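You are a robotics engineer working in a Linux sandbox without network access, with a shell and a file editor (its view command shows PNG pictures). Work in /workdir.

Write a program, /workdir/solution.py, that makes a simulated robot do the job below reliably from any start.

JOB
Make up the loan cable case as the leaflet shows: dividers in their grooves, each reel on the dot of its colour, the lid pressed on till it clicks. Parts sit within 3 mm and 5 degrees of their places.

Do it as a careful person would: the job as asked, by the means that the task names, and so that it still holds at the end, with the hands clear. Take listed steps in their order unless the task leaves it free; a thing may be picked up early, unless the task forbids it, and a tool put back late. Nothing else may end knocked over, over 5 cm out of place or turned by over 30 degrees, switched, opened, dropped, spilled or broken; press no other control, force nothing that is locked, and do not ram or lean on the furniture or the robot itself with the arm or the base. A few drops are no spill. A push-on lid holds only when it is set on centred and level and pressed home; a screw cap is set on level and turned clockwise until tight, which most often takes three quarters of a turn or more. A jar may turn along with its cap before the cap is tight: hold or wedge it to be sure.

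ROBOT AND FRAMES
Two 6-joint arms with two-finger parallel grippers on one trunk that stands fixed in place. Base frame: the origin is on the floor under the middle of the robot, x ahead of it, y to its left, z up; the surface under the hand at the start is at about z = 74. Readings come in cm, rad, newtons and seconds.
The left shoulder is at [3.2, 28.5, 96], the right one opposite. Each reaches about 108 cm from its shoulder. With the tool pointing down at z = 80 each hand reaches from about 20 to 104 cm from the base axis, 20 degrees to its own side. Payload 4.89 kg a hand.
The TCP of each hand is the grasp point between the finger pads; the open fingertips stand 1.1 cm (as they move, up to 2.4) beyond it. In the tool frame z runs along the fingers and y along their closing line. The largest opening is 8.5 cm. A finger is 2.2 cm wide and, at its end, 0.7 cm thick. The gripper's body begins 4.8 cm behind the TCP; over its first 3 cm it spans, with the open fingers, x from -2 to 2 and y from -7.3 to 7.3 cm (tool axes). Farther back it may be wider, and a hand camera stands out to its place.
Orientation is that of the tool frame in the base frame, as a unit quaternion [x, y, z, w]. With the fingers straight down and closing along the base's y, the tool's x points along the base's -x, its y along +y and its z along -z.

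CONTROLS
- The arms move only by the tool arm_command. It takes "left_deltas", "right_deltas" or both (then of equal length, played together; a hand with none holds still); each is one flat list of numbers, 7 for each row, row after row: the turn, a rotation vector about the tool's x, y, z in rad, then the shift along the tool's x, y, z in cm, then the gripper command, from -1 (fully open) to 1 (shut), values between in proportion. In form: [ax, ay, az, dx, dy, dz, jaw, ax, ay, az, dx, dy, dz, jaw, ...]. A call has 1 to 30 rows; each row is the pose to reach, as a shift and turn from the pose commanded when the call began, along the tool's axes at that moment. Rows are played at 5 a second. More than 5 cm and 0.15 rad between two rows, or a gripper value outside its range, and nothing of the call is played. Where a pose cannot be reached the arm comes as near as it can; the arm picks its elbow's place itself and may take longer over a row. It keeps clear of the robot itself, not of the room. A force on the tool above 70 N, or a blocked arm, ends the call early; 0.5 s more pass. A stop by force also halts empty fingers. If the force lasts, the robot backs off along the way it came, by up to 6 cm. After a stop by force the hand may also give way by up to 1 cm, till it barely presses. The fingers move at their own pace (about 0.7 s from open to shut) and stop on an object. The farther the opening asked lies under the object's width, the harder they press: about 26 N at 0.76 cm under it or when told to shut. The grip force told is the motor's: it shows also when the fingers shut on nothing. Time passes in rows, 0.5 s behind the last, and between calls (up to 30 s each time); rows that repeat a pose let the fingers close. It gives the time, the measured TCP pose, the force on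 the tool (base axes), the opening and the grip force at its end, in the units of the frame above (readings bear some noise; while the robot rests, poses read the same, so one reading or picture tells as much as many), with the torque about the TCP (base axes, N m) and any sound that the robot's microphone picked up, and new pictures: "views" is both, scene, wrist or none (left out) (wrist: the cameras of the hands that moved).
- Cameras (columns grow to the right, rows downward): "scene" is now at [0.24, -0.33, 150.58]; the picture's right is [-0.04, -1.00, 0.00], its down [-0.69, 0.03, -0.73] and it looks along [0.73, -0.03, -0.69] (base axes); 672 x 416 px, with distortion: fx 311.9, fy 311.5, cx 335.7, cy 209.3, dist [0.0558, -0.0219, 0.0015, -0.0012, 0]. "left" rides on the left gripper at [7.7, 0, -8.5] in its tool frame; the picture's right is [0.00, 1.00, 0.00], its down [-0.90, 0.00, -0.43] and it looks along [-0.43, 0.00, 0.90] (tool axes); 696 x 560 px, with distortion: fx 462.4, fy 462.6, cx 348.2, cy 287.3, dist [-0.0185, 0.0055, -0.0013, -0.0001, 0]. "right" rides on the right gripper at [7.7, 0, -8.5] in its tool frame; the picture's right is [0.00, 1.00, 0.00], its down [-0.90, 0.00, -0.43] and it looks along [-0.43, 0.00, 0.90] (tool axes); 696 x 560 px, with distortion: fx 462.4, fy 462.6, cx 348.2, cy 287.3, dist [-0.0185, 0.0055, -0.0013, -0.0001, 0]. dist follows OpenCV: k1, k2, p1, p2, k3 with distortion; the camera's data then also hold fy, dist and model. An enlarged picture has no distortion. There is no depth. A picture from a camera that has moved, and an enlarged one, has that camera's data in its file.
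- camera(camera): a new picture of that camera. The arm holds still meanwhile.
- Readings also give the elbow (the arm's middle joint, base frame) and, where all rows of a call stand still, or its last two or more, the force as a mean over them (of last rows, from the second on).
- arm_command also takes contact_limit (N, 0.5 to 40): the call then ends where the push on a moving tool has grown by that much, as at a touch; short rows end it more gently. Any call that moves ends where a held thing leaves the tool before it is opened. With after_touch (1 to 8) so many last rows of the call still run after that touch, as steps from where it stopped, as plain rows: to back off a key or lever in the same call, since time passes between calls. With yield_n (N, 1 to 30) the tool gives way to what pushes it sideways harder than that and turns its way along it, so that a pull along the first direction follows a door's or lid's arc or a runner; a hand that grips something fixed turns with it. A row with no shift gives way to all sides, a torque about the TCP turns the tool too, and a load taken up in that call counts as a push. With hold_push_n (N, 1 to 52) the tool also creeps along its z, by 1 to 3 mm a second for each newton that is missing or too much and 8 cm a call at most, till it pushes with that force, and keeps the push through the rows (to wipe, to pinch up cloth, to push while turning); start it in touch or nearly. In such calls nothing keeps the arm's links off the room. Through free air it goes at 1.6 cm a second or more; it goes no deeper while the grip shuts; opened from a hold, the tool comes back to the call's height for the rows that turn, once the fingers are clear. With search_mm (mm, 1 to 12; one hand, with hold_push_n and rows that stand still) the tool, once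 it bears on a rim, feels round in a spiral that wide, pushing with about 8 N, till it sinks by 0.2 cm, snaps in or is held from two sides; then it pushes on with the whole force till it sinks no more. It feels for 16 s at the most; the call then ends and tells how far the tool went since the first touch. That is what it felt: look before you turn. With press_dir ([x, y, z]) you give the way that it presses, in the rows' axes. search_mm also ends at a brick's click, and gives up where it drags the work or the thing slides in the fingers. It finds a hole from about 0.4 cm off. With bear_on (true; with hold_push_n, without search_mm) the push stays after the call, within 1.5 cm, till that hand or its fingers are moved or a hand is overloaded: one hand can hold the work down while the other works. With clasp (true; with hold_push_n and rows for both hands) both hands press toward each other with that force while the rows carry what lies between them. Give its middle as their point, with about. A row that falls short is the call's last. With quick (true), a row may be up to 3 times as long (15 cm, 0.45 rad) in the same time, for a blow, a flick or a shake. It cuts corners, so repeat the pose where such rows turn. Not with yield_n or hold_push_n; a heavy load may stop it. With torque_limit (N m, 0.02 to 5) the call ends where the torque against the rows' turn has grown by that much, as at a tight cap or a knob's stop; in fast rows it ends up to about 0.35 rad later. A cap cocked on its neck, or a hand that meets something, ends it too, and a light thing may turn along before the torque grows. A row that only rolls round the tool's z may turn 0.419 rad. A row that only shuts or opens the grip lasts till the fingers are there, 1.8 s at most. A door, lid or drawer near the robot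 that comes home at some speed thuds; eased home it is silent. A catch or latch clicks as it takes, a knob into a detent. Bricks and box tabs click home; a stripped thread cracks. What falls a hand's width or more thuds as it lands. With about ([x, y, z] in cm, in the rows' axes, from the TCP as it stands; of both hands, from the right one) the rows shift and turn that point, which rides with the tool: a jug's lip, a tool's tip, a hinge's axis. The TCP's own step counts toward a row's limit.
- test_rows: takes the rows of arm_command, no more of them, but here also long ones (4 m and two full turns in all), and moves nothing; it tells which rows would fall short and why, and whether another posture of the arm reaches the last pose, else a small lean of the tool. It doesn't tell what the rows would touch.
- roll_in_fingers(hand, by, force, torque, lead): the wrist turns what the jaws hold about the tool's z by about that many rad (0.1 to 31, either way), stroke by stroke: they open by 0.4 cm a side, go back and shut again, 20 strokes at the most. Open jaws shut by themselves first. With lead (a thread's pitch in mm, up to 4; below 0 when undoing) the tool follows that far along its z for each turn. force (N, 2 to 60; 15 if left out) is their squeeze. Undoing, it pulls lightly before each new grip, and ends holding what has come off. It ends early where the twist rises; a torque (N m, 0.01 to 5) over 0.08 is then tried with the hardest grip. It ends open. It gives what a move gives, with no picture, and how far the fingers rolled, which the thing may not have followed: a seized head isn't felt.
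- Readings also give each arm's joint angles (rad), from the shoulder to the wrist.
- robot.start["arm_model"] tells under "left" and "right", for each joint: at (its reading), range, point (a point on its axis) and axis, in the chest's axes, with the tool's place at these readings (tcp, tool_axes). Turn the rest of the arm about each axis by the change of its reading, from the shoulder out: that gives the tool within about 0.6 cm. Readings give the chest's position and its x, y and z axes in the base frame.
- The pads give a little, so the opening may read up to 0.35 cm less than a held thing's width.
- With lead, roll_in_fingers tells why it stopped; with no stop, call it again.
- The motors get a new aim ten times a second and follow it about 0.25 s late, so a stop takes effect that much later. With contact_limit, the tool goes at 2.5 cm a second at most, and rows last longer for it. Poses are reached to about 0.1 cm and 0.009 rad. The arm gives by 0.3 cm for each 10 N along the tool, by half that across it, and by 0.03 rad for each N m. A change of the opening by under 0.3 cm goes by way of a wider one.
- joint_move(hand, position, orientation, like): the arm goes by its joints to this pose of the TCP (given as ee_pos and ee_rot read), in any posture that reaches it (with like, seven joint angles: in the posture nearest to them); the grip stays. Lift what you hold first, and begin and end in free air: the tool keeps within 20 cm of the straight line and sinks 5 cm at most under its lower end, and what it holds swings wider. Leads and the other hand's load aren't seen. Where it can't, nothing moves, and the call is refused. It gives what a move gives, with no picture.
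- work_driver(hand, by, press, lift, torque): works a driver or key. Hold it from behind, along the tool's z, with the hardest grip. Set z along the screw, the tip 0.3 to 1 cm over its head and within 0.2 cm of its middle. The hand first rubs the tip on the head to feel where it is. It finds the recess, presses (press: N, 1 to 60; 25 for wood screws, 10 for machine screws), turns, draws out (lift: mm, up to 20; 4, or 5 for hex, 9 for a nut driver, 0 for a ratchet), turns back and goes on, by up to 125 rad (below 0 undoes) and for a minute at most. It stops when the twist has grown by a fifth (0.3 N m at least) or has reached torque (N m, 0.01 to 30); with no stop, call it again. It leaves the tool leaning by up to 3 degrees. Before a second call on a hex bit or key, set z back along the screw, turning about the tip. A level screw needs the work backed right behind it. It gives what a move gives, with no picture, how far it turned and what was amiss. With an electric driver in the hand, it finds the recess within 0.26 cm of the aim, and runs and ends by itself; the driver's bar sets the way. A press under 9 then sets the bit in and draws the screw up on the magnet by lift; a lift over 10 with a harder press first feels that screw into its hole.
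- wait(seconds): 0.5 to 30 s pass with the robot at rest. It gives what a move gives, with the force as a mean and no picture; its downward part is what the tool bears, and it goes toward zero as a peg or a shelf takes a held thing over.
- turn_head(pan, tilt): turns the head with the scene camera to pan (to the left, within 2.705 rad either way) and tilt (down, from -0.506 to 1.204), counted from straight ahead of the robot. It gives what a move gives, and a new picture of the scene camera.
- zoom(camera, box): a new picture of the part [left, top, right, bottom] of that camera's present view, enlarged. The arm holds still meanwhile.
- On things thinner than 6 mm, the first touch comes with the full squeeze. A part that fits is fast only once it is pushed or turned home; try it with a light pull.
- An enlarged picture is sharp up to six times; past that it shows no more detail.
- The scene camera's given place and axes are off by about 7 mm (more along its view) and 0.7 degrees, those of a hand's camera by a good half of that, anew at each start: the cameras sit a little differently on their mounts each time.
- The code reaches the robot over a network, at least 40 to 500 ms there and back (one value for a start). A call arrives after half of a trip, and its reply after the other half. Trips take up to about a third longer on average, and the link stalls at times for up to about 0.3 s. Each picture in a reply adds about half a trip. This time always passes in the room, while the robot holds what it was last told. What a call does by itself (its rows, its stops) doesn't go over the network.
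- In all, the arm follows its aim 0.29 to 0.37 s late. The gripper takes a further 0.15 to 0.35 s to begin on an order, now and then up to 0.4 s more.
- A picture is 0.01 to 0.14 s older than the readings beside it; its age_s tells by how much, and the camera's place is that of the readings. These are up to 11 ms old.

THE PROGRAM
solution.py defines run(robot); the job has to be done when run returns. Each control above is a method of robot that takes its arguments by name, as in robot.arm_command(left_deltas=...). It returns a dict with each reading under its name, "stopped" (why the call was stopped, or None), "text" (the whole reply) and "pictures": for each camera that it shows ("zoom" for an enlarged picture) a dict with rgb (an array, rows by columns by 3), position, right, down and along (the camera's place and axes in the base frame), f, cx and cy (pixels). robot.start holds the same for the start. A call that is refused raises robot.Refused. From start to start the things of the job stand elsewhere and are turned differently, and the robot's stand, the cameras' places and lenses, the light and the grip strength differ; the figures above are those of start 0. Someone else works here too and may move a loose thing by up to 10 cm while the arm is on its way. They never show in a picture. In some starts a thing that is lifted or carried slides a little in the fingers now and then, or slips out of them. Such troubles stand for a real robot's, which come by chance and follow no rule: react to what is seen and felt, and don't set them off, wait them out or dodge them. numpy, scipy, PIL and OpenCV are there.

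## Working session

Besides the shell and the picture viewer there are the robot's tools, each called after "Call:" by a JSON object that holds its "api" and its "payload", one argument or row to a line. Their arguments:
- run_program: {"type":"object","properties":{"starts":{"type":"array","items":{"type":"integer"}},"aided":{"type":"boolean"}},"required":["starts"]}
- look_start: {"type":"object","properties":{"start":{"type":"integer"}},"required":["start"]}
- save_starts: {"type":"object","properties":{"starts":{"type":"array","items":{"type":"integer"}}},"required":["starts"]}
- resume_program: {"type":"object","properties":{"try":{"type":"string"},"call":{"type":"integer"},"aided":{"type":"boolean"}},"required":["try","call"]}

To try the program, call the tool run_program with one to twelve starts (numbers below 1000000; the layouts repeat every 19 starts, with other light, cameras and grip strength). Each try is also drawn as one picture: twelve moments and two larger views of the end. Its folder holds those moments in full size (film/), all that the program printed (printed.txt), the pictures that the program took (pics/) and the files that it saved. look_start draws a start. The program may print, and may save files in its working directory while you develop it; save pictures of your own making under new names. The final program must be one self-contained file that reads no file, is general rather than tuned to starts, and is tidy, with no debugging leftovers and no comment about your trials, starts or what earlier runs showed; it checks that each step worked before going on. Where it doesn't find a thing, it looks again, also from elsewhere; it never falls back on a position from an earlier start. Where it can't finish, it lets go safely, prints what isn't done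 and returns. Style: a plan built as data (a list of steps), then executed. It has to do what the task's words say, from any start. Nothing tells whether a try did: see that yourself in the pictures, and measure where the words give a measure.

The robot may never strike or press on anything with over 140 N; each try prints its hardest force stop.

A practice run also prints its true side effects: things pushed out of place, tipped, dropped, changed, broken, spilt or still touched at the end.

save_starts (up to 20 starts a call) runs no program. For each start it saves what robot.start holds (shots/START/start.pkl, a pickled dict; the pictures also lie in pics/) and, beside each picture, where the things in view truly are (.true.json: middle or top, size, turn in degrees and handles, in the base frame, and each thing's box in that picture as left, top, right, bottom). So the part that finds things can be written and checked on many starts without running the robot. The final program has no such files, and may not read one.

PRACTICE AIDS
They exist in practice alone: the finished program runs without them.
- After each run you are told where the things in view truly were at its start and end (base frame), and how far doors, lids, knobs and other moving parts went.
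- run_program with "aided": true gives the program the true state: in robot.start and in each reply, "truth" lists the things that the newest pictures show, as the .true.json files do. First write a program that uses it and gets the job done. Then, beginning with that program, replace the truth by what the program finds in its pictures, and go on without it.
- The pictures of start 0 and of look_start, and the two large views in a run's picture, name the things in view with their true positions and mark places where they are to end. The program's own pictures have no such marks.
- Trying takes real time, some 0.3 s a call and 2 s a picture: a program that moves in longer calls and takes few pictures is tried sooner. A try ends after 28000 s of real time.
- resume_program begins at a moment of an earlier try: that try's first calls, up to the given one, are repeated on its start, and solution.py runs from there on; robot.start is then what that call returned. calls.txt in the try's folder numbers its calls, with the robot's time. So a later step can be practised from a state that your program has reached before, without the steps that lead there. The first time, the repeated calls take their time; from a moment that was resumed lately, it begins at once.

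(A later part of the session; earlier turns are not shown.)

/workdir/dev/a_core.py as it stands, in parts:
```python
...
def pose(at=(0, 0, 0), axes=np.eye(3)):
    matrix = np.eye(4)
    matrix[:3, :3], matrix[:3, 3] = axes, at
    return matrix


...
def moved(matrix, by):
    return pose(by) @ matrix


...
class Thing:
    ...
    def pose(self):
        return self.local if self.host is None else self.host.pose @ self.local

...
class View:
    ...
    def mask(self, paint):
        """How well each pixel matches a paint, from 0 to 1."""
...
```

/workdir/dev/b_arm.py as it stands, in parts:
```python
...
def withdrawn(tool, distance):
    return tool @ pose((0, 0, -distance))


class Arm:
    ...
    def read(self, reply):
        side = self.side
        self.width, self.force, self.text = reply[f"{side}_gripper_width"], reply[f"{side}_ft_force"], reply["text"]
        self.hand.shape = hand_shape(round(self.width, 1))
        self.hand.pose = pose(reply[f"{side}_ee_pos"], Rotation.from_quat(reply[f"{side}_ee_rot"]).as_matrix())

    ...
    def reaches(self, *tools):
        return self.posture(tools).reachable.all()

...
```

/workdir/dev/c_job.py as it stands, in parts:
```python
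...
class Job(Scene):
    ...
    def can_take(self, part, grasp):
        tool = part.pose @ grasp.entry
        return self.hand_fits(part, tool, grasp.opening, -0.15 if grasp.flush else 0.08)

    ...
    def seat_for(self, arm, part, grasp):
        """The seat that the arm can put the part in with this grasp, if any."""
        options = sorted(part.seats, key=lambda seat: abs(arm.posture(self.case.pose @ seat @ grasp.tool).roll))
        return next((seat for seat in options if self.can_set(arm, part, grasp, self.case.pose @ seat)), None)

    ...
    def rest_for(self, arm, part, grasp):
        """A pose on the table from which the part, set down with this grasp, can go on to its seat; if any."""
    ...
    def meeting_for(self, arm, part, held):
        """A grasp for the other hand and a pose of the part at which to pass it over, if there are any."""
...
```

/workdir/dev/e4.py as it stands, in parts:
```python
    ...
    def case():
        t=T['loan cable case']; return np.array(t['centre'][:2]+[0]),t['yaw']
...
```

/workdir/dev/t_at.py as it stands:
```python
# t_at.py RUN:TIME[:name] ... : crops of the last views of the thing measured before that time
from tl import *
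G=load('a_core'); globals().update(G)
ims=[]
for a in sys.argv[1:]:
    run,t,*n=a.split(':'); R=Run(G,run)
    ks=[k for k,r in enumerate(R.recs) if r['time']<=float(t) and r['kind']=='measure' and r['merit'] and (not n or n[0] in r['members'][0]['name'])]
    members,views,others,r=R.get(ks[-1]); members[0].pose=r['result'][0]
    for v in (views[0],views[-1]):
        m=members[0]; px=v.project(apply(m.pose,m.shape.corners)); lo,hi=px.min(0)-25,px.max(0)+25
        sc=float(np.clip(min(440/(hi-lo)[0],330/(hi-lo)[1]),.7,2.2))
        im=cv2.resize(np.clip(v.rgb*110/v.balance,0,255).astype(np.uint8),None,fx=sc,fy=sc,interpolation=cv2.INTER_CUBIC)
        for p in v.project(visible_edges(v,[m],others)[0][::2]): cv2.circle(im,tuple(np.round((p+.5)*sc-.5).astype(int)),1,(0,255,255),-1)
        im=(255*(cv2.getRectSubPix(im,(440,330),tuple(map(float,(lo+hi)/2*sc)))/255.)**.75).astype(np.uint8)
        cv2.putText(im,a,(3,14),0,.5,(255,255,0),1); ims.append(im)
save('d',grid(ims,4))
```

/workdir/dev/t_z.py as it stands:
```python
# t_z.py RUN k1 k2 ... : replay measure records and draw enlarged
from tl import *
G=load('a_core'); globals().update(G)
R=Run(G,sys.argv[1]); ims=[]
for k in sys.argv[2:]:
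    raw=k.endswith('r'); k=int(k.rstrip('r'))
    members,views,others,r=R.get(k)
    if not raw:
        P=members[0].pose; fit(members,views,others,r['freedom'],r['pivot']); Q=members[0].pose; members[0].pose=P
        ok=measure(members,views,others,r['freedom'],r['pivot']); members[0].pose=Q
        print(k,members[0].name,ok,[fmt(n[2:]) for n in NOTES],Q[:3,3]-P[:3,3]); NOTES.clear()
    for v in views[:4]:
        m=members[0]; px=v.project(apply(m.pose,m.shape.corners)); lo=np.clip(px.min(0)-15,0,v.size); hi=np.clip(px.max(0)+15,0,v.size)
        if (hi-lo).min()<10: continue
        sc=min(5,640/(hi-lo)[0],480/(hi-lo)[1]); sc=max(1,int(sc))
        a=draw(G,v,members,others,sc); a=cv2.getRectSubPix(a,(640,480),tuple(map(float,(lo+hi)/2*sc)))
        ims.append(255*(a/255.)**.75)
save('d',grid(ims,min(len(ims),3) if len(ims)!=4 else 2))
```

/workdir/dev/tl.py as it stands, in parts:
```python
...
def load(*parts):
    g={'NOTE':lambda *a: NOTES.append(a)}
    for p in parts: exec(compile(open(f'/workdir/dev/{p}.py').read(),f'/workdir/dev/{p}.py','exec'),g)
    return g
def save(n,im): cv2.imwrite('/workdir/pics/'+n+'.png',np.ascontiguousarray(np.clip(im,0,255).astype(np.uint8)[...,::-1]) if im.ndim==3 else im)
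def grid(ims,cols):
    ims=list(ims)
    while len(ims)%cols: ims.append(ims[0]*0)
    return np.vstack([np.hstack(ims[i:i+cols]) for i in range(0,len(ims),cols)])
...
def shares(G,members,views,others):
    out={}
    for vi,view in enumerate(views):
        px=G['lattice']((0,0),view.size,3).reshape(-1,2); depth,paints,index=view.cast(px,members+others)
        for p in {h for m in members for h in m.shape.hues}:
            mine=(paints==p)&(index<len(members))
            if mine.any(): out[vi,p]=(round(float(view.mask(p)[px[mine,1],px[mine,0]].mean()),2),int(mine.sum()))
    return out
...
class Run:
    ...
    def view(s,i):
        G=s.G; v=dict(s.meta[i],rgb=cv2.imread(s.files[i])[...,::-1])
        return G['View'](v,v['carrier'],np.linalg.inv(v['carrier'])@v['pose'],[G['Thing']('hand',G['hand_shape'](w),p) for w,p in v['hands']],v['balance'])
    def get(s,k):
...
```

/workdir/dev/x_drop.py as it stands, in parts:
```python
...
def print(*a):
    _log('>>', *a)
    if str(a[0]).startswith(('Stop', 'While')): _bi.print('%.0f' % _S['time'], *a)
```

View /workdir/pics/d.png

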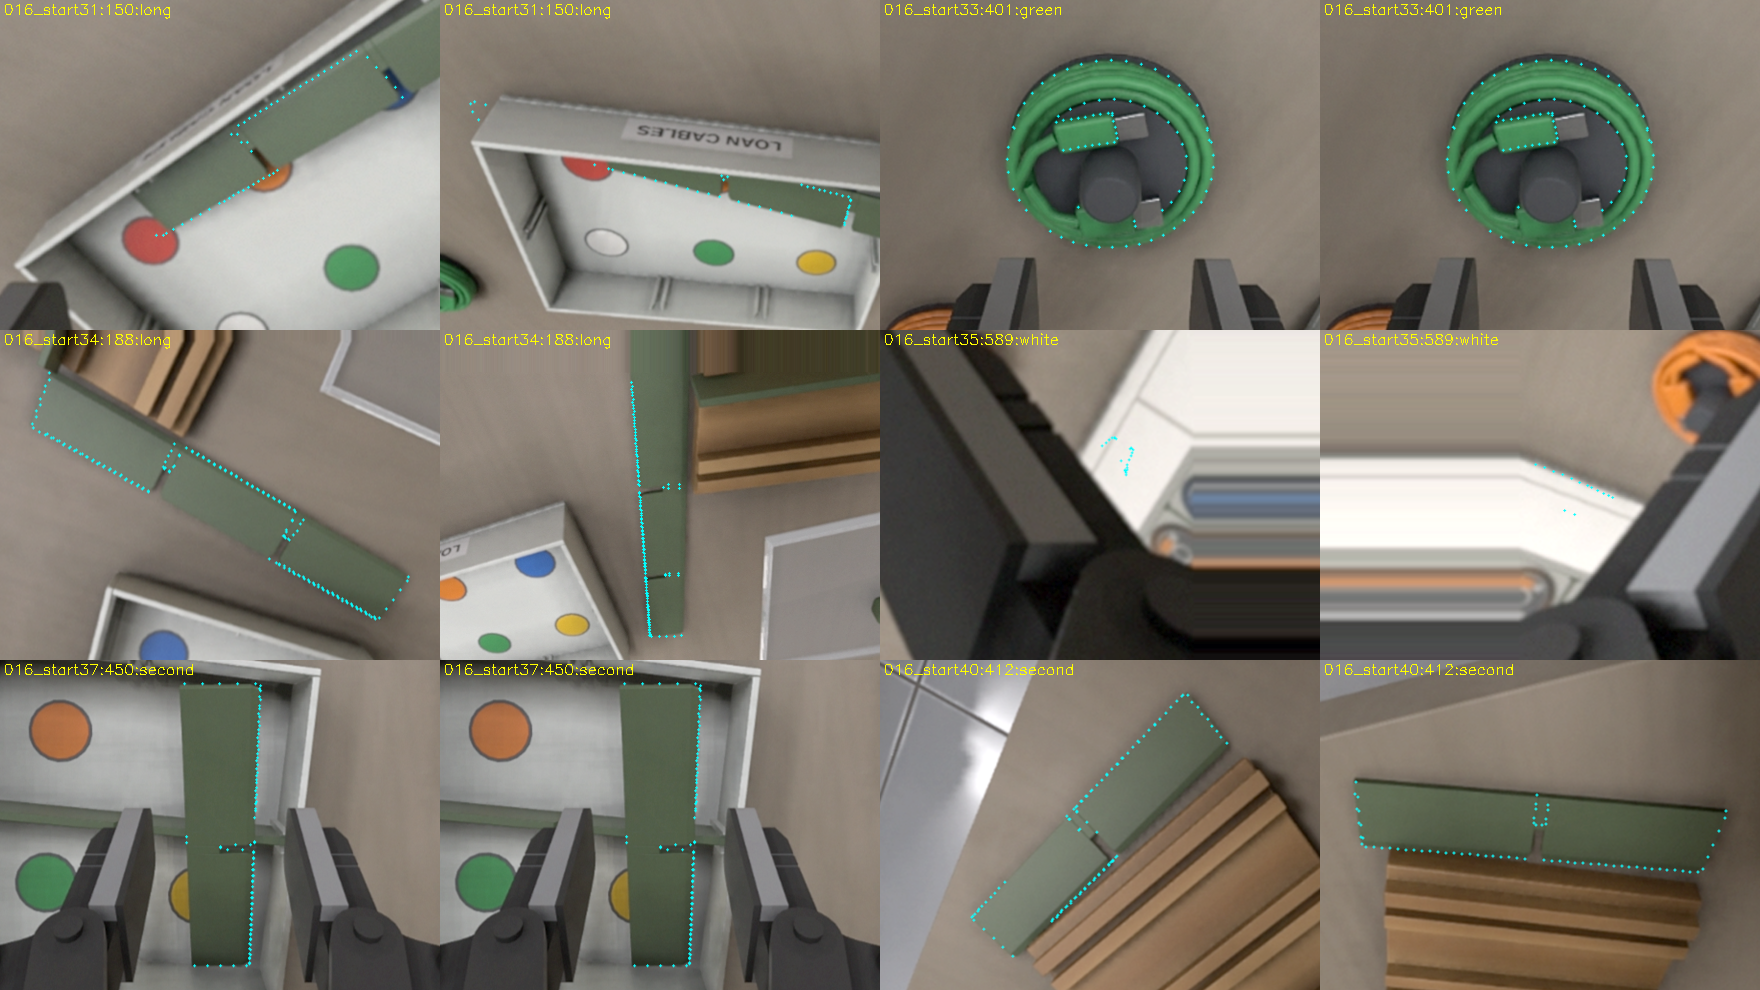

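```bash
cd /workdir/dev && python - <<'E'
s=open('t_at.py').read()
s=s.replace("r['kind']=='measure' and r['merit']","r['kind']=='search' and r['merit']").replace("<=float(t)","<=float(t)+1").replace("r['result'][0]","r['result']['pose']")
open('t_at.py','w').write(s)
E
python t_at.py 016_start31:150:long 016_start33:401:green 016_start34:188:long 016_start35:589:white 016_start37:450:second 016_start40:412:second; for s in 31:119:200 37:412:660; do IFS=: read a b c <<< $s; awk -v b=$b -v c=$c '$1>b && $1<c' ../runs/016_start$a/out.txt | grep -v "measure#" | cut -c1-200 | sed 's/np.float64//; s/array//' | head -48; done
```

```text
 122.7     play#62 l 13  [81.41  7.56 82.57] yaw 63 [ 0. -0.] e [-1.69  7.17  0.26] 2.5 w 0.01 F [0.3, -0.6, 0.6]  
 122.7 >> Trying again: the left arm stopped short: it could not follow.
 125.7     play#64 l 3  [81.41  7.56 82.57] yaw 63 [ 0. -0.] e [0. 0. 0.] 0.0 w 1.59 F [-0.1, 0.7, 0.5]  
 127.0     play#65 l 3  [81.36  7.59 86.61] yaw 63 [ 0. -0.] e [-0.03  0.02  0.04] 0.0 w 1.59 F [0.0, 0.6, 0.5]  
 133.2     play#66 l 21  [80.79  9.16 93.91] yaw -65 [-0. -1.] e [-0.    0.11 -0.01] 0.2 w 8.49 F [-0.3, 0.2, -0.6]  
 138.3     play#69 l 15  [80.59  7.31 93.95] yaw 20 [0. 2.] e [-0.02  0.   -0.02] 0.3 w 8.49 F [-0.3, 0.7, -0.5]  
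 142.8     play#72 l 12  [73.41 10.62 91.71] yaw -21 [ -0. -25.] e [-0.03  0.01  0.03] 0.4 w 8.49 F [0.0, -0.1, -0.1]  
 143.9   SEARCH#61 long divider True [18, 19, 20]
 143.9   LOCATE long divider True err [ 0.15 -0.02 -0.53] yaw -0.3 tilt 58.0/90
 143.9   pick long divider left ((56.90730130527697), ([ 0.56, -0.23, -0.  ])) [-1.1  -2.24  0.  ] (2.6, 3.6, np.float64(6.550000000000002), True)
 152.7     play#75 l 20  [77.99  7.8  81.8 ] yaw 57 [ 33. -13.] e [ 0.02 -0.12 -0.04] 0.5 w 3.63 F [-0.1, -0.1, -0.3]  
 155.2     play#78 l 2  [79.09  7.87 80.19] yaw 57 [ 32. -13.] e [0.04 0.09 0.03] 0.1 w 3.63 F [-0.6, -1.0, 0.0]  
 157.9     play#79 l 9 {'contact_limit': 3} [80.57  7.57 78.09] yaw 57 [ 32. -14.] e [-0.09  0.09  0.26] 0.2 w 3.63 F [0.0, 0.8, 0.1] stopped in row 9 (left hand): the force on the tool changed by as 
 158.9     play#80 l 1  [80.45  7.55 78.1 ] yaw 57 [ 32. -13.] e [-0.01  0.03 -0.02] 0.1 w 3.63 F [-0.3, 0.1, 0.4]  
 160.8     play#81 l 3  [80.45  7.6  78.47] yaw 57 [ 32. -13.] e [-0.01  0.08  0.35] 0.0 w 0.31 F [-2.0, 0.6, 5.6]  
 163.2     play#82 l 3  [80.45  7.6  78.48] yaw 57 [ 32. -13.] e [-0.01  0.08  0.36] 0.1 w 3.58 F [-1.2, 0.0, -0.5]  
 164.5     play#83 l 3  [78.15  8.02 81.41] yaw 57 [ 32. -13.] e [-0.05  0.08  0.02] 0.0 w 3.58 F [0.9, 0.2, 0.2]  
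 164.5 >> Trying again: the fingers missed the long divider.
 169.3     play#85 l 14  [79.54  7.56 87.22] yaw -5 [16. -6.] e [0.   0.03 0.02] 0.3 w 8.54 F [-0.1, 0.1, 0.3]  
 172.7     play#86 l 13  [80.92  7.1  93.03] yaw -67 [-0.  2.] e [ 0.04 -0.01  0.03] 0.2 w 8.54 F [0.6, 0.2, -0.3]  
 178.0     play#89 l 16  [79.75  5.83 92.93] yaw 20 [-0. -0.] e [-0.    0.02 -0.02] 0.2 w 8.54 F [-0.1, 0.3, 0.0]  
 182.5     play#92 l 12  [73.4   9.54 90.82] yaw -22 [ -0. -25.] e [-0.    0.07  0.02] 0.3 w 8.54 F [-0.1, -0.6, 0.7]  
 183.7   SEARCH#71 long divider True [22, 23, 24]
 183.7   LOCATE long divider True err [-0.03 -0.11  0.05] yaw -0.6 tilt 96.0/90
 183.7   pick long divider left ((58.07506450462553), ([-0.1 , -0.21, -0.  ])) [-0.    1.54 -0.  ] (2.6, 3.6, np.float64(5.300000000000002), False)
 190.9     play#95 l 16  [82.44  3.12 82.34] yaw 58 [ -6. -12.] e [-0.01 -0.09 -0.1 ] 0.1 w 3.62 F [-0.3, 0.2, 0.1]  
 193.5     play#98 l 2  [82.54  3.82 80.55] yaw 57 [ -6. -12.] e [0.06 0.04 0.07] 0.3 w 3.62 F [-0.6, 0.3, 0.6]  
 195.1     play#99 l 8 {'contact_limit': 3} [82.51  3.98 79.84] yaw 57 [ -6. -12.] e [-0.02 -0.37  1.79] 0.3 w 3.62 F [0.7, -0.3, 0.3] stopped in row 5 (left hand): the force on the tool changed by as
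 196.4     play#100 l 3  [82.51  3.98 79.84] yaw 57 [ -6. -12.] e [0.01 0.05 0.01] 0.3 w 3.62 F [0.1, 0.0, -0.2]  
 197.8     play#101 l 3  [82.35  2.99 83.71] yaw 57 [ -6. -12.] e [-0.06 -0.03 -0.01] 0.3 w 3.62 F [0.3, 0.3, 0.2]  
 197.8 >> Trying again: the fingers missed the long divider.
 417.1     play#219 l 16  [78.9   3.14 82.49] yaw -9 [-0. -0.] e [-1.    1.45  0.15] 6.8 w 0.0 F [-0.7, 0.1, -0.5]  
 417.1 >> Trying again: the left arm stopped short: it could not follow.
 420.3     play#221 l 3  [78.9   3.13 82.49] yaw -9 [-0. -0.] e [ 0.   -0.01  0.  ] 0.0 w 1.6 F [-0.5, 0.0, -0.8]  
 421.7     play#222 l 3  [78.89  3.13 86.42] yaw -9 [-0. -0.] e [-0.   -0.01 -0.07] 0.0 w 1.6 F [-0.4, -0.3, 0.9]  
 426.5     play#223 l 13  [76.68  4.05 90.84] yaw -77 [-0. -1.] e [ 0.   -0.05  0.  ] 0.1 w 8.54 F [0.1, -0.5, -0.4]  
 432.0     play#226 l 16  [76.64  3.45 90.86] yaw 16 [0. 1.] e [-0.01  0.03  0.01] 0.2 w 8.54 F [-0.6, -0.2, 0.6]  
 437.1     play#229 l 14  [71.64  6.98 89.31] yaw -34 [ -0. -26.] e [ 0.03  0.03 -0.05] 0.2 w 8.54 F [-0.6, -1.4, 0.6]  
 438.3   SEARCH#113 second short divider True [59, 60, 61]
 438.3   LOCATE second short divider True err [0.03 0.06 0.05] yaw 0.3 tilt 94.6/93
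 438.3   pick second short divider left ((4.3394116592252345), ([-0.08,  0.39,  0.  ])) [ 3.3  -1.54  0.  ] (2.6, 3.6, np.float64(6.9499999999999975), False)
 444.4     play#232 l 15  [77.69  4.93 83.91] yaw 4 [-5. 22.] e [-0.02 -0.03 -0.06] 0.2 w 3.65 F [0.4, 0.0, -0.3]  
 447.1     play#235 l 2  [76.93  5.06 82.2 ] yaw 4 [-5. 22.] e [-0.04 -0.    0.04] 0.2 w 3.65 F [-0.1, 0.1, 0.0]  
 449.5     play#236 l 8 {'contact_limit': 3} [76.03  5.18 79.91] yaw 4 [-5. 22.] e [ 0.02 -0.01  0.06] 0.2 w 3.65 F [0.4, 0.8, 0.7]  
 451.3     play#237 l 3  [76.03  5.18 79.89] yaw 4 [-5. 22.] e [ 0.02 -0.01  0.04] 0.2 w 2.59 F [0.0, 0.6, -0.5]  
 452.9     play#238 l 4  [76.02  5.27 84.54] yaw 4 [-5. 22.] e [0.01 0.08 0.09] 0.2 w 2.59 F [-0.1, 0.3, 0.4]  
 456.4     play#239 l 13  [70.46 -0.33 84.25] yaw 25 [45.  0.] e [-0.08  0.04  0.13] 0.3 w 2.59 F [-0.5, -0.4, 0.2]  
 461.2     play#240 r 16  [ 68.57 -21.9   93.86] yaw -78 [22. -0.] e [ 0.02 -0.11 -0.2 ] 0.5 w 2.44 F [-0.1, -0.1, -0.7]  
 465.2     play#241 r 16  [79.01 -5.64 90.04] yaw -155 [45. -0.] e [-0.01 -0.06 -0.14] 0.4 w 2.44 F [0.6, -1.1, 0.0]  
 468.6     play#245 r 4  [77.54 -2.17 86.07] yaw -157 [45. -1.] e [ 0.07  0.01 -0.13] 0.4 w 2.44 F [-0.6, 0.6, 0.8]  
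 471.1     play#246 r 8 {'contact_limit': 3} [76.77 -0.57 84.38] yaw -157 [45. -1.] e [ 0.04  0.01 -0.05] 0.4 w 2.44 F [-0.5, -0.1, 0.6]  
 473.1     play#247 r 3  [76.77 -0.59 84.39] yaw -157 [44. -1.] e [ 0.04 -0.01 -0.04] 0.5 w 0.32 F [0.2, -0.3, -0.3]  
 475.2     play#248 l 3  [70.48 -0.31 84.15] yaw 25 [45.  0.] e [ 0.02  0.02 -0.1 ] 0.2 w 3.98 F [0.0, 0.0, -0.4]  
 477.2     play#249 l 6  [68.13  4.79 89.81] yaw 25 [45.  0.] e [ 0.05 -0.03 -0.08] 0.2 w 3.98 F [0.3, -0.4, -0.7]  
 481.2     play#250 l 13  [57.99 37.87 97.99] yaw 0 [-0. -0.] e [-0.01 -0.13 -0.01] 0.3 w 8.48 F [-0.3, 1.1, 0.5]  
 485.9     play#251 r 19  [70.15 -2.99 83.34] yaw -80 [23. -1.] e [-0.01  0.01 -0.04] 0.5 w 0.31 F [0.2, -0.1, -0.9]  
 490.5     play#252 r 19  [75.61  1.77 82.3 ] yaw -3 [-0. -0.] e [ 0.05 -0.09 -0.04] 0.3 w 0.31 F [1.2, -0.1, 0.5]  
 495.4     play#253 l 20  [78.22 14.04 96.93] yaw -92 [ -0. -26.] e [0.   0.01 0.01] 0.2 w 8.48 F [0.9, 0.3, -0.1]  
 499.8     play#257 r 8  [75.62  1.99 81.45] yaw -3 [0. 1.] e [-0.    0.08  0.04] 0.5 w 0.31 F [0.1, -0.5, -0.4]  
 499.8   settle [-0.01 -0.08  0.04] [-0.14 -0.43  0.01]
 502.4     play#258 r 9  [75.64  1.89 81.31] yaw -3 [0. 0.] e [ 0.01  0.06 -0.07] 0.4 w 0.31 F [0.3, 0.9, -0.9]  
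 502.4   settle [ 0.02  0.02 -0.1 ] [-0.01  0.02  0.01]
 505.1     play#259 r 9  [75.55  1.91 81.41] yaw -3 [0. 0.] e [-0.06  0.06 -0.07] 0.4 w 0.31 F [-0.6, -0.5, 0.4]  
 505.1   settle [-0.07  0.   -0.01] [-0.01  0.02  0.01]
 506.5     play#260 r 3 {'contact_limit': 5} [75.59  1.94 80.38] yaw -3 [0. 0.] e [-0.02  0.09 -0.05] 0.4 w 0.31 F [-0.1, -0.1, -0.4]  
 507.7   STAGE second short divider 2.6 [-0.01  0.01  0.02] [-0.02 -0.1   0.08]
 511.1     play#264 r 9 {'contact_limit': 5} [75.61  1.91 77.87] yaw -3 [0. 0.] e [0.   0.06 0.55] 0.4 w 0.31 F [0.0, -1.1, 1.3] stopped in row 9 (right hand): the force on the tool changed by as much
 512.3   STAGE second short divider 0 [ 0.03 -0.01  0.03] [-0.04 -0.28  0.1 ]
 514.1     play#268 r 1  [75.61  1.91 77.87] yaw -3 [0. 0.] e [0.   0.06 0.02] 0.4 w 0.31 F [-0.4, 1.3, 0.8]  
 515.9     play#269 r 3  [75.61  1.91 77.87] yaw -3 [0. 0.] e [0.   0.06 0.02] 0.4 w 1.6 F [0.3, -0.8, 0.0]  
 517.3     play#270 r 3  [75.59  1.89 81.83] yaw -3 [0. 0.] e [-0.03  0.05 -0.02] 0.4 w 1.6 F [-0.3, 0.1, 0.4]  
 523.5     play#274 r 14  [ 58.04 -37.93  98.21] yaw -0 [-0.  0.] e [0.04 0.07 0.21] 0.2 w 8.5 F [-0.3, -0.1, -0.5]  
 526.1     play#275 l 9  [77.54  2.57 90.81] yaw -73 [-0. -0.] e [-0.08  0.    0.07] 0.2 w 8.48 F [-0.4, 0.2, 0.4]  
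 531.6     play#278 l 16  [77.18  1.46 90.68] yaw 19 [-0.  0.] e [ 0.03  0.02 -0.07] 0.1 w 8.48 F [-0.9, 0.4, -0.1]  
 536.4     play#281 l 13  [70.74  4.78 88.71] yaw -24 [ -0. -28.] e [-0.09  0.    0.04] 0.1 w 8.52 F [-0.6, -0.2, -1.1]  
 537.6   LOCATE case True err [-0.04 -0.06  0.  ] yaw -0.1 tilt 0.0/0
 537.6   SEARCH#142 second short divider False [73, 74, 75]
 537.6   LOCATE second short divider False 
 544.0     play#284 l 15  [ 77.19   6.01 103.04] yaw -79 [0. 1.] e [ 0.13 -0.   -0.09] 0.4 w 8.48 F [-0.6, -0.8, -0.1]  
```

View /workdir/pics/d.png

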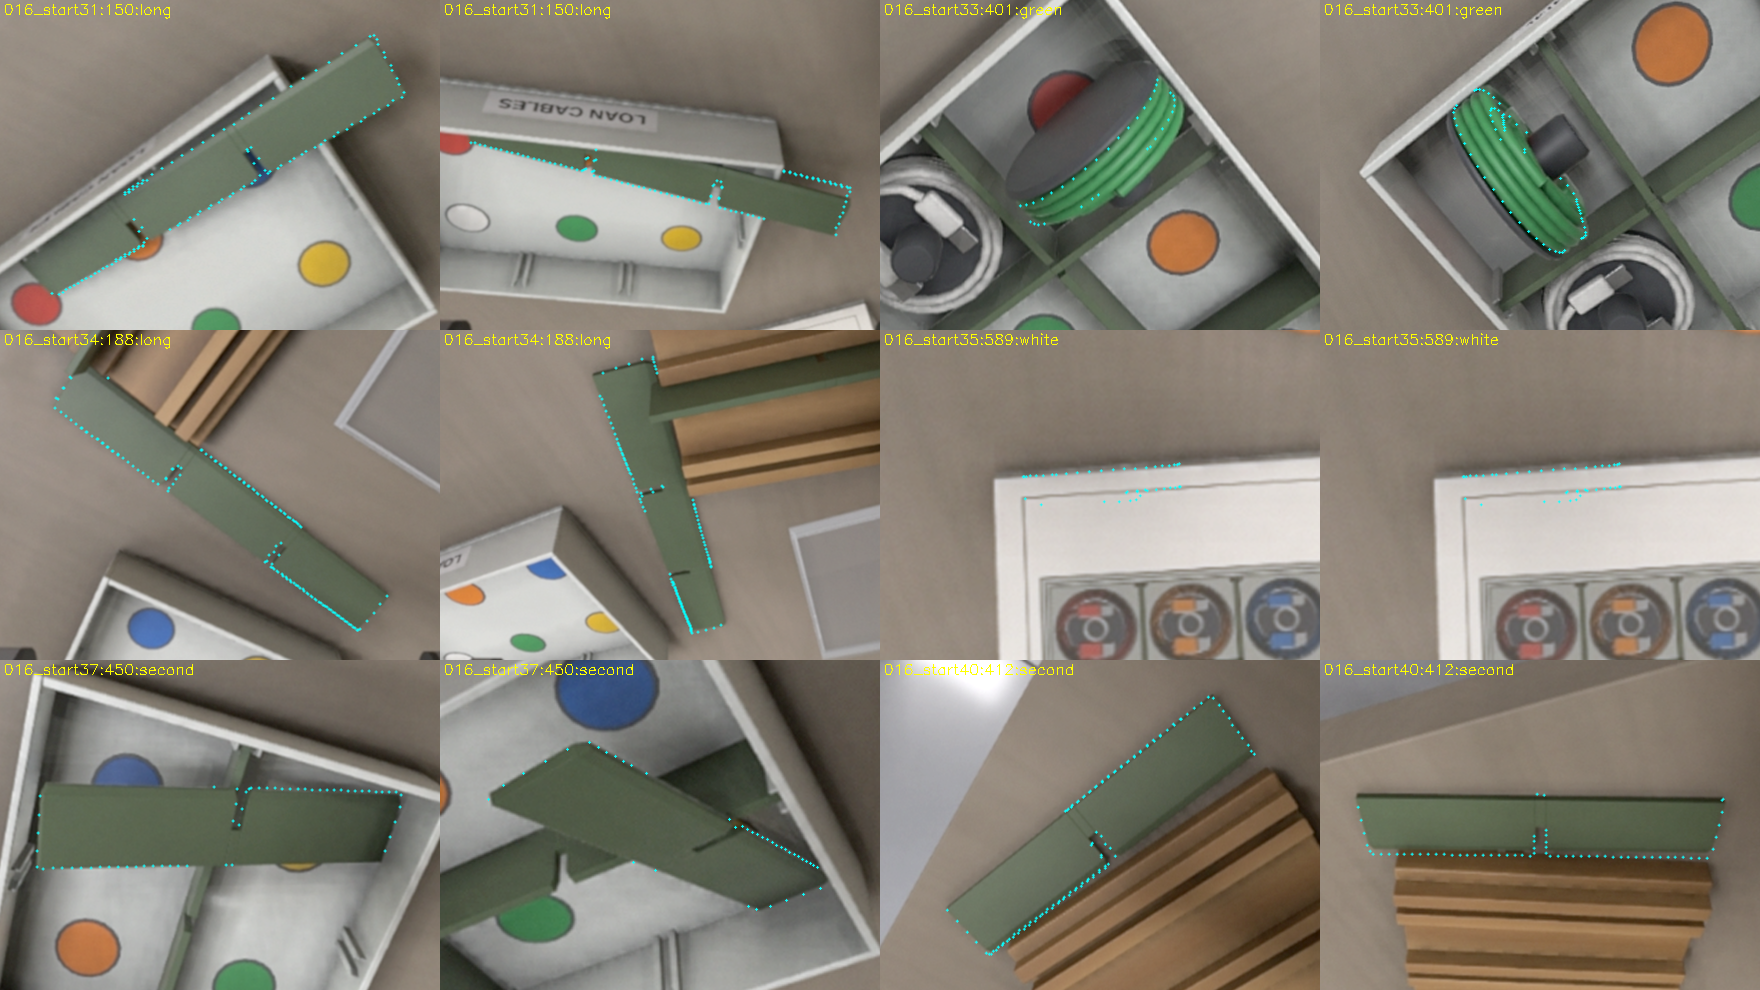

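```bash
cd /workdir/dev && cat >> tl.py <<'E'
def job_at(G,run,t):
    """A Job with the beliefs of that run at that time."""
    R=Run(G,run); poses={}
    for r in R.recs:
        if r['time']>t+.5: break
        for th in r['others']+r['members']:
            if th['pose'] is not None: poses[th['name']]=th['pose']
        if r['merit']: poses[r['members'][0]['name']]=r['result'][0] if r['kind']=='measure' else r['result']['pose']
    class Rb: start=pickle.load(open('/workdir/shots/12/start.pkl','rb'))
    job=G['Job'](Rb); job.case.pose,job.stand.pose=poses['case'],poses['stand']
    for n,p in job.parts.items():
        if n in poses: p.host=None; p.pose=poses[n]
    for a in job.arms: a.aim=a.hand.pose=a.home
    return job,R
E
cat > t_g2.py <<'E'
from tl import *
G=load('a_core','b_arm','c_job'); globals().update(G)
from collections import Counter
for a in sys.argv[1:]:
    run,t,n=a.split(':'); job,R=job_at(G,run,float(t)); part=[p for p in job.parts.values() if n in p.name][0]
    C=Counter(); ex={}
    for arm in job.arms:
        for g in part.grasps:
            tool=part.pose@g.entry
            if tool[2,2]>-.55: continue
            if not arm.reaches(tool,withdrawn(tool,4),moved(tool,6*Z)): k='unreach'
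            elif not job.can_take(part,g): k='noroom'
            elif job.seat_for(arm,part,g) is not None: k='seat'
            elif job.rest_for(arm,part,g) is not None: k='rest'
            elif job.meeting_for(arm,part,g): k='meet'
            else: k='stuck'
            C[arm.side[0],k,g.width]+=1; ex.setdefault((arm.side[0],k),[]).append(round(g.tool[0,3],1))
    print(a,part.middle,'x',part.pose[:3,0],'z',part.pose[:3,2]); print('  ',dict(C)); print('  ',{k:sorted(set(map(float,v))) for k,v in ex.items() if k[1] not in('noroom','unreach')})
E
python t_g2.py 016_start31:184:long 016_start33:401:green 016_start34:188:long 016_start35:655:white 016_start40:412:second; grep -h "pick\|LOCATE" ../runs/016_start31/out.txt | awk '$1>190' | cut -c1-170| sed 's/np.float64//g; s/array//' | head -12;  awk '$1>517 && $1<538' ../runs/016_start37/out.txt | grep "measure#" | cut -c1-160;  awk '$1>500 && $1<590' ../runs/016_start35/out.txt | grep "measure#.*white\|SEARCH" | cut -c1-160 | head -30
```

```text
016_start31:184:long [82.57  4.59 76.55] x [0.53 0.83 0.2 ] z [ 0.85 -0.52 -0.1 ]
   {('l', 'noroom', 2.6): 30, ('l', 'unreach', 2.6): 34, ('l', 'meet', 2.6): 140, ('r', 'noroom', 2.6): 38, ('r', 'meet', 2.6): 112, ('r', 'unreach', 2.6): 54}
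   {('l', 'meet'): [-9.0, -8.8, -8.6, -7.9, -7.7, -7.5, -6.8, -6.6, -6.4, -5.7, -5.5, -5.3, -4.6, -4.4, -4.2, -3.5, -3.3, -3.1, -2.4, -2.2, -2.0, -1.3, -1.1, -0.9, -0.2, -0.0, 0.2, 0.9, 1.1, 1.3, 2.0, 2.2, 2.4, 3.1, 3.3, 3.5, 4.2, 4.4, 4.6, 5.3, 5.5, 5.7, 6.4, 6.6, 6.8, 7.5, 7.7, 7.9, 8.6, 8.8, 9.0], ('r', 'meet'): [-9.0, -8.8, -8.6, -7.9, -7.7, -7.5, -6.8, -6.6, -6.4, -5.7, -5.5, -5.3, -4.6, -4.4, -4.2, -3.5, -3.3, -3.1, -2.4, -2.2, -2.0, -1.3, -1.1, -0.2, -0.0, 0.9, 1.1, 2.0, 2.2, 3.1, 3.3, 4.2, 4.4, 5.3, 6.4, 7.5, 8.6]}
016_start33:401:green [84.37 -6.36 77.31] x [0.15 0.01 0.99] z [-0.28  0.96  0.04]
   {('l', 'noroom', 1.6): 4, ('l', 'unreach', 1.6): 2, ('l', 'noroom', 5.76): 26, ('l', 'unreach', 5.76): 50, ('r', 'unreach', 1.6): 4, ('r', 'noroom', 1.6): 2, ('r', 'unreach', 5.76): 38, ('r', 'noroom', 5.76): 38}
   {}
016_start34:188:long [78.63 13.34 74.29] x [ 0.99 -0.15  0.  ] z [-0.14 -0.97  0.2 ]
   {('l', 'noroom', 2.6): 100, ('l', 'unreach', 2.6): 104, ('r', 'noroom', 2.6): 46, ('r', 'unreach', 2.6): 158}
   {}
016_start35:655:white [110.52 -18.76  73.38] x [-0.58 -0.3   0.76] z [0.8  0.02 0.61]
   {('l', 'unreach', 1.6): 194, ('l', 'unreach', 5.76): 112, ('r', 'unreach', 1.6): 194, ('r', 'unreach', 5.76): 112}
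   {}
016_start40:412:second [66.28 29.79 74.12] x [-0.32 -0.95 -0.01] z [-0.95  0.32  0.03]
   {('l', 'noroom', 2.6): 132, ('r', 'unreach', 2.6): 92, ('r', 'noroom', 2.6): 40}
   {}
 216.3   LOCATE long divider True err [ 0.01 -0.08 -0.01] yaw -0.6 tilt 96.0/90
 216.3   pick long divider left ((-121.93673304775497), ([ 0.11,  0.21, -0.  ])) [-0.    1.54 -0.  ] (2.6, 3.6, (5.300000000000002), False)
 247.3   LOCATE long divider True err [ 0.05 -0.04  0.03] yaw -0.5 tilt 93.7/90
 247.3   pick long divider left ((-122.13425817443152), ([ 0.06,  0.21, -0.  ])) [-0.   -1.54  0.  ] (2.6, 3.6, (5.300000000000002), False)
 278.7   LOCATE long divider True err [ 0.05 -0.05  0.02] yaw -0.6 tilt 95.7/90
 278.7   pick long divider left ((57.98468863184783), ([-0.1 , -0.21, -0.  ])) [ 2.2   1.54 -0.  ] (2.6, 3.6, (6.399999999999998), False)
 313.1   LOCATE long divider True err [ 0.1  -0.04 -0.11] yaw -0.5 tilt 87.3/90
 313.1   pick long divider left ((57.2458258277331), ([ 0.05, -0.21,  0.  ])) [ 1.1  -1.54  0.  ] (2.6, 3.6, (5.849999999999998), False)
 345.9   LOCATE long divider True err [ 0.02 -0.04 -0.02] yaw -0.5 tilt 90.1/90
 345.9   pick long divider left ((-122.52252469344495), ([0.  , 0.21, 0.  ])) [ 2.2  -1.54  0.  ] (2.6, 3.6, (6.399999999999998), False)
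 377.4   LOCATE long divider True err [-0.01 -0.02  0.01] yaw -0.6 tilt 93.5/90
 377.4   pick long divider left ((57.78493546166451), ([-0.06, -0.21, -0.  ])) [-2.2   1.54 -0.  ] (2.6, 3.6, (6.400000000000001), False)
 518.5   measure#130 case sup 0.90 n 1014 share 0.86 bal 119.6 [77.68 -1.6  75.8 ] err [-0.02 -0.1   0.  ] yaw 0.5 tilt 0.0/0
 518.5   measure#131 second short divider sup 0.88 n 144 share 0.94 bal 25.0 [77.9   1.69 75.56] err [ 0.1  -0.11 -0.14] yaw 0.7 tilt 3.5/0
 537.6   measure#132 case sup 0.91 n 2320 share 0.84 bal 234.3 [77.66 -1.56 75.8 ] err [-0.04 -0.06  0.  ] yaw -0.1 tilt 0.0/0
 537.6   measure#133 second short divider sup 0.63 n 144 share 0.58 bal 30.5 [77.82  1.87 75.77] err [0.02 0.07 0.07] yaw -0.4 tilt 3.2/0
 537.6   measure#134 second short divider sup 0.63 n 143 share 0.58 bal 30.4 [77.82  1.87 75.77] err [0.02 0.07 0.07] yaw -0.4 tilt 3.1/0
 537.6   measure#135 second short divider sup 0.64 n 138 share 0.58 bal 30.1 [77.82  1.83 75.75] err [0.02 0.03 0.05] yaw -0.3 tilt 178.6/0
 537.6   measure#136 second short divider sup 0.63 n 142 share 0.58 bal 30.0 [77.6   1.89 75.77] err [-0.2   0.09  0.07] yaw -0.4 tilt 3.2/0
 537.6   measure#137 second short divider sup 0.63 n 149 share 0.57 bal 30.5 [77.6   1.89 75.77] err [-0.2   0.09  0.07] yaw -0.4 tilt 176.4/0
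 537.6   measure#138 second short divider sup 0.52 n 141 share 0.55 bal 29.4 [79.11  1.81 75.76] err [1.31 0.01 0.06] yaw -0.3 tilt 4.0/0
 537.6   measure#139 second short divider sup 0.52 n 139 share 0.55 bal 29.2 [79.11  1.81 75.76] err [1.31 0.01 0.06] yaw -0.3 tilt 176.2/0
 537.6   measure#140 second short divider sup 0.62 n 143 share 0.58 bal 29.8 [78.36  1.82 75.75] err [0.56 0.02 0.05] yaw -0.3 tilt 2.1/0
 537.6   measure#141 second short divider sup 0.56 n 127 share 0.57 bal 29.9 [78.43  1.84 75.75] err [0.63 0.04 0.05] yaw -0.3 tilt 176.6/0
 522.0   measure#136 white reel sup 0.34 n 141 share 0.36 bal 28.2 [85.95 -9.4  80.26] err [-1.25 -1.3   3.26] yaw -33.5 tilt 9.6/30
 522.0   measure#137 white reel sup 0.36 n 151 share 0.34 bal 28.9 [85.86 -9.68 80.43] err [-1.34 -1.58  3.43] yaw 8.7 tilt 12.5/30
 522.0   measure#138 white reel sup 0.25 n 42 share 0.83 bal 13.5 [110.16  -5.24  75.25] err [22.96  2.86 -1.75] yaw -127.5 tilt 34.2/30
 522.0   measure#139 white reel sup 0.25 n 42 share 0.83 bal 13.9 [109.87  -5.62  75.37] err [22.67  2.48 -1.63] yaw -51.0 tilt 34.5/30
 522.0   measure#140 white reel sup 0.53 n 62 share 0.62 bal 12.0 [108.42  -4.9   75.56] err [21.22  3.2  -1.44] yaw 21.2 tilt 157.9/30
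 522.0   measure#141 white reel sup 0.43 n 49 share 0.64 bal 12.2 [108.48  -5.56  75.49] err [21.28  2.54 -1.51] yaw -124.9 tilt 158.8/30
 522.0   measure#142 white reel sup 0.43 n 42 share 0.78 bal 9.1 [104.97  -5.46  78.66] err [17.77  2.64  1.66] yaw 147.6 tilt 150.4/30
 522.0   measure#143 white reel sup 0.32 n 28 share 0.67 bal 9.2 [105.8   -5.13  78.13] err [18.6   2.97  1.13] yaw -114.1 tilt 156.8/30
 522.0   measure#144 white reel sup 0.37 n 31 share 0.82 bal 6.2 [102.51 -14.52  79.67] err [15.31 -6.42  2.67] yaw -78.8 tilt 132.6/30
 522.0   measure#145 white reel sup 0.36 n 30 share 0.80 bal 6.5 [102.66 -14.53  79.5 ] err [15.46 -6.43  2.5 ] yaw -26.7 tilt 134.5/30
 522.0   measure#146 white reel sup 0.37 n 22 share 0.83 bal 5.6 [108.2  -16.69  76.51] err [21.   -8.59 -0.49] yaw -92.9 tilt 157.7/30
 522.0   measure#147 white reel sup 0.33 n 18 share 0.81 bal 5.1 [108.17 -17.04  76.59] err [20.97 -8.94 -0.41] yaw -166.0 tilt 156.2/30
 522.0   SEARCH#148 white reel False [68, 69]
 539.2   measure#149 white reel sup 0.35 n 222 share 0.41 bal 44.6 [85.78 -9.96 81.09] err [-1.42 -1.86  4.09] yaw -39.8 tilt 12.3/30
 539.2   measure#150 white reel sup 0.35 n 224 share 0.40 bal 45.6 [85.71 -9.8  81.03] err [-1.49 -1.7   4.03] yaw 137.2 tilt 12.1/30
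 539.2   SEARCH#151 white reel False [70, 71, 72]
 560.2   SEARCH#152 white reel False [73, 74, 75]
 578.2   measure#153 white reel sup 0.62 n 102 share 0.76 bal 15.3 [112.34 -20.41  72.82] err [ 25.14 -12.31  -4.18] yaw -154.7 tilt 35.7/30
 578.2   measure#154 white reel sup 0.51 n 88 share 0.75 bal 14.6 [111.94 -20.66  73.16] err [ 24.74 -12.56  -3.84] yaw -84.4 tilt 35.9/30
 578.2   measure#155 white reel sup 0.66 n 100 share 0.76 bal 14.5 [112.11 -20.57  72.97] err [ 24.91 -12.47  -4.03] yaw -158.0 tilt 36.0/30
 578.2   measure#156 white reel sup 0.53 n 88 share 0.75 bal 14.4 [111.84 -20.62  73.18] err [ 24.64 -12.52  -3.82] yaw -88.0 tilt 36.6/30
 578.2   SEARCH#157 white reel True [76, 77, 78]
 589.6   measure#158 white reel sup 0.83 n 70 share 0.79 bal 6.0 [112.89 -20.73  71.42] err [ 25.69 -12.63  -5.58] yaw -66.8 tilt 45.5/30
 589.6   measure#159 white reel sup 0.77 n 64 share 0.80 bal 5.9 [112.86 -20.75  71.4 ] err [ 25.66 -12.65  -5.6 ] yaw -146.0 tilt 46.2/30
 589.6   measure#160 white reel sup 0.38 n 45 share 0.74 bal 6.3 [105.35  -3.97  79.76] err [18.15  4.13  2.76] yaw -119.4 tilt 42.3/30
 589.6   measure#161 white reel sup 0.41 n 43 share 0.75 bal 6.5 [105.3   -4.13  79.76] err [18.1   3.97  2.76] yaw -24.7 tilt 43.1/30
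 589.6   SEARCH#162 white reel True [79]
```

```bash
cd /workdir/dev && cat > t_mask.py <<'E'
# t_mask.py RUN:view:paint[,paint] ... picture beside masks
from tl import *
G=load('a_core'); globals().update(G)
ims=[]
for a in sys.argv[1:]:
    run,i,ps=a.split(':'); v=Run(G,run).view(int(i))
    m=np.zeros(v.rgb.shape)
    for c,p in enumerate(ps.split(',')): m[...,c]=255*v.mask(p)
    ims+=[cv2.resize(x,None,fx=.64,fy=.64,interpolation=cv2.INTER_AREA) for x in (255*np.clip(v.rgb*110/v.balance/255,0,1)**.75,m)]
save('d',grid(ims,4))
E
python t_mask.py 016_start35:68:white,dark,grey 016_start35:69:white,dark,grey 016_start37:73:olive,dark 016_start37:74:olive,dark 016_start37:75:olive,dark 016_start35:70:white,dark,grey
```

```text
(no output)
```

View /workdir/pics/d.png

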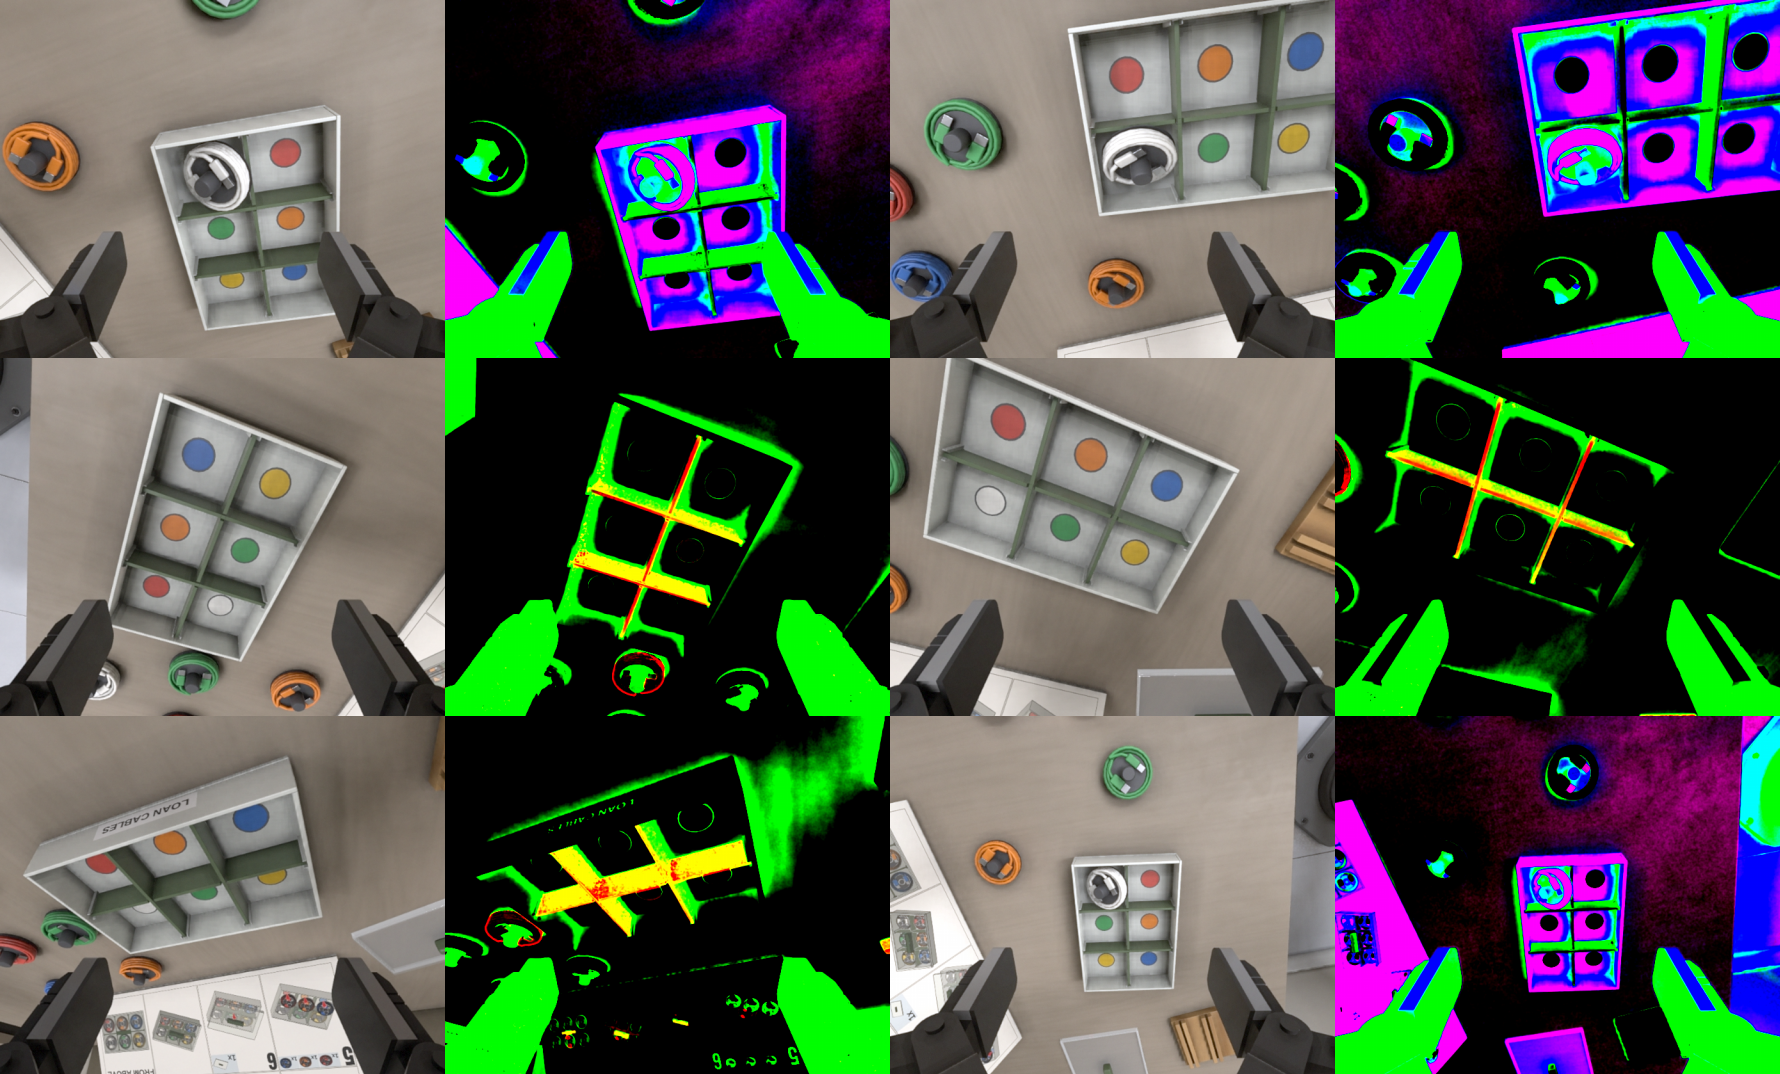

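```bash
cd /workdir/dev && python t_z.py 016_start37 133; python - <<'E'
from tl import *
G=load('a_core'); globals().update(G)
R=Run(G,'016_start37'); m,v,o,r=R.get(133); print(shares(G,m,v,o)); print([(t.name,t.middle) for t in o if 'div' in t.name]); print(r['views'],len(R.files),len(R.meta))
E
```

```text
133 second short divider 0 ['0.63 144.75 0.58 30.45'] [-0.08  0.15  0.21]
{(0, 'olive'): (0.72, 497), (1, 'olive'): (0.45, 344), (2, 'olive'): (0.58, 341)}
[('long divider', array([77.71, -1.46, 75.77])), ('first short divider', array([77.51, -4.84, 75.71]))]
[73, 74, 75] 126 126
```

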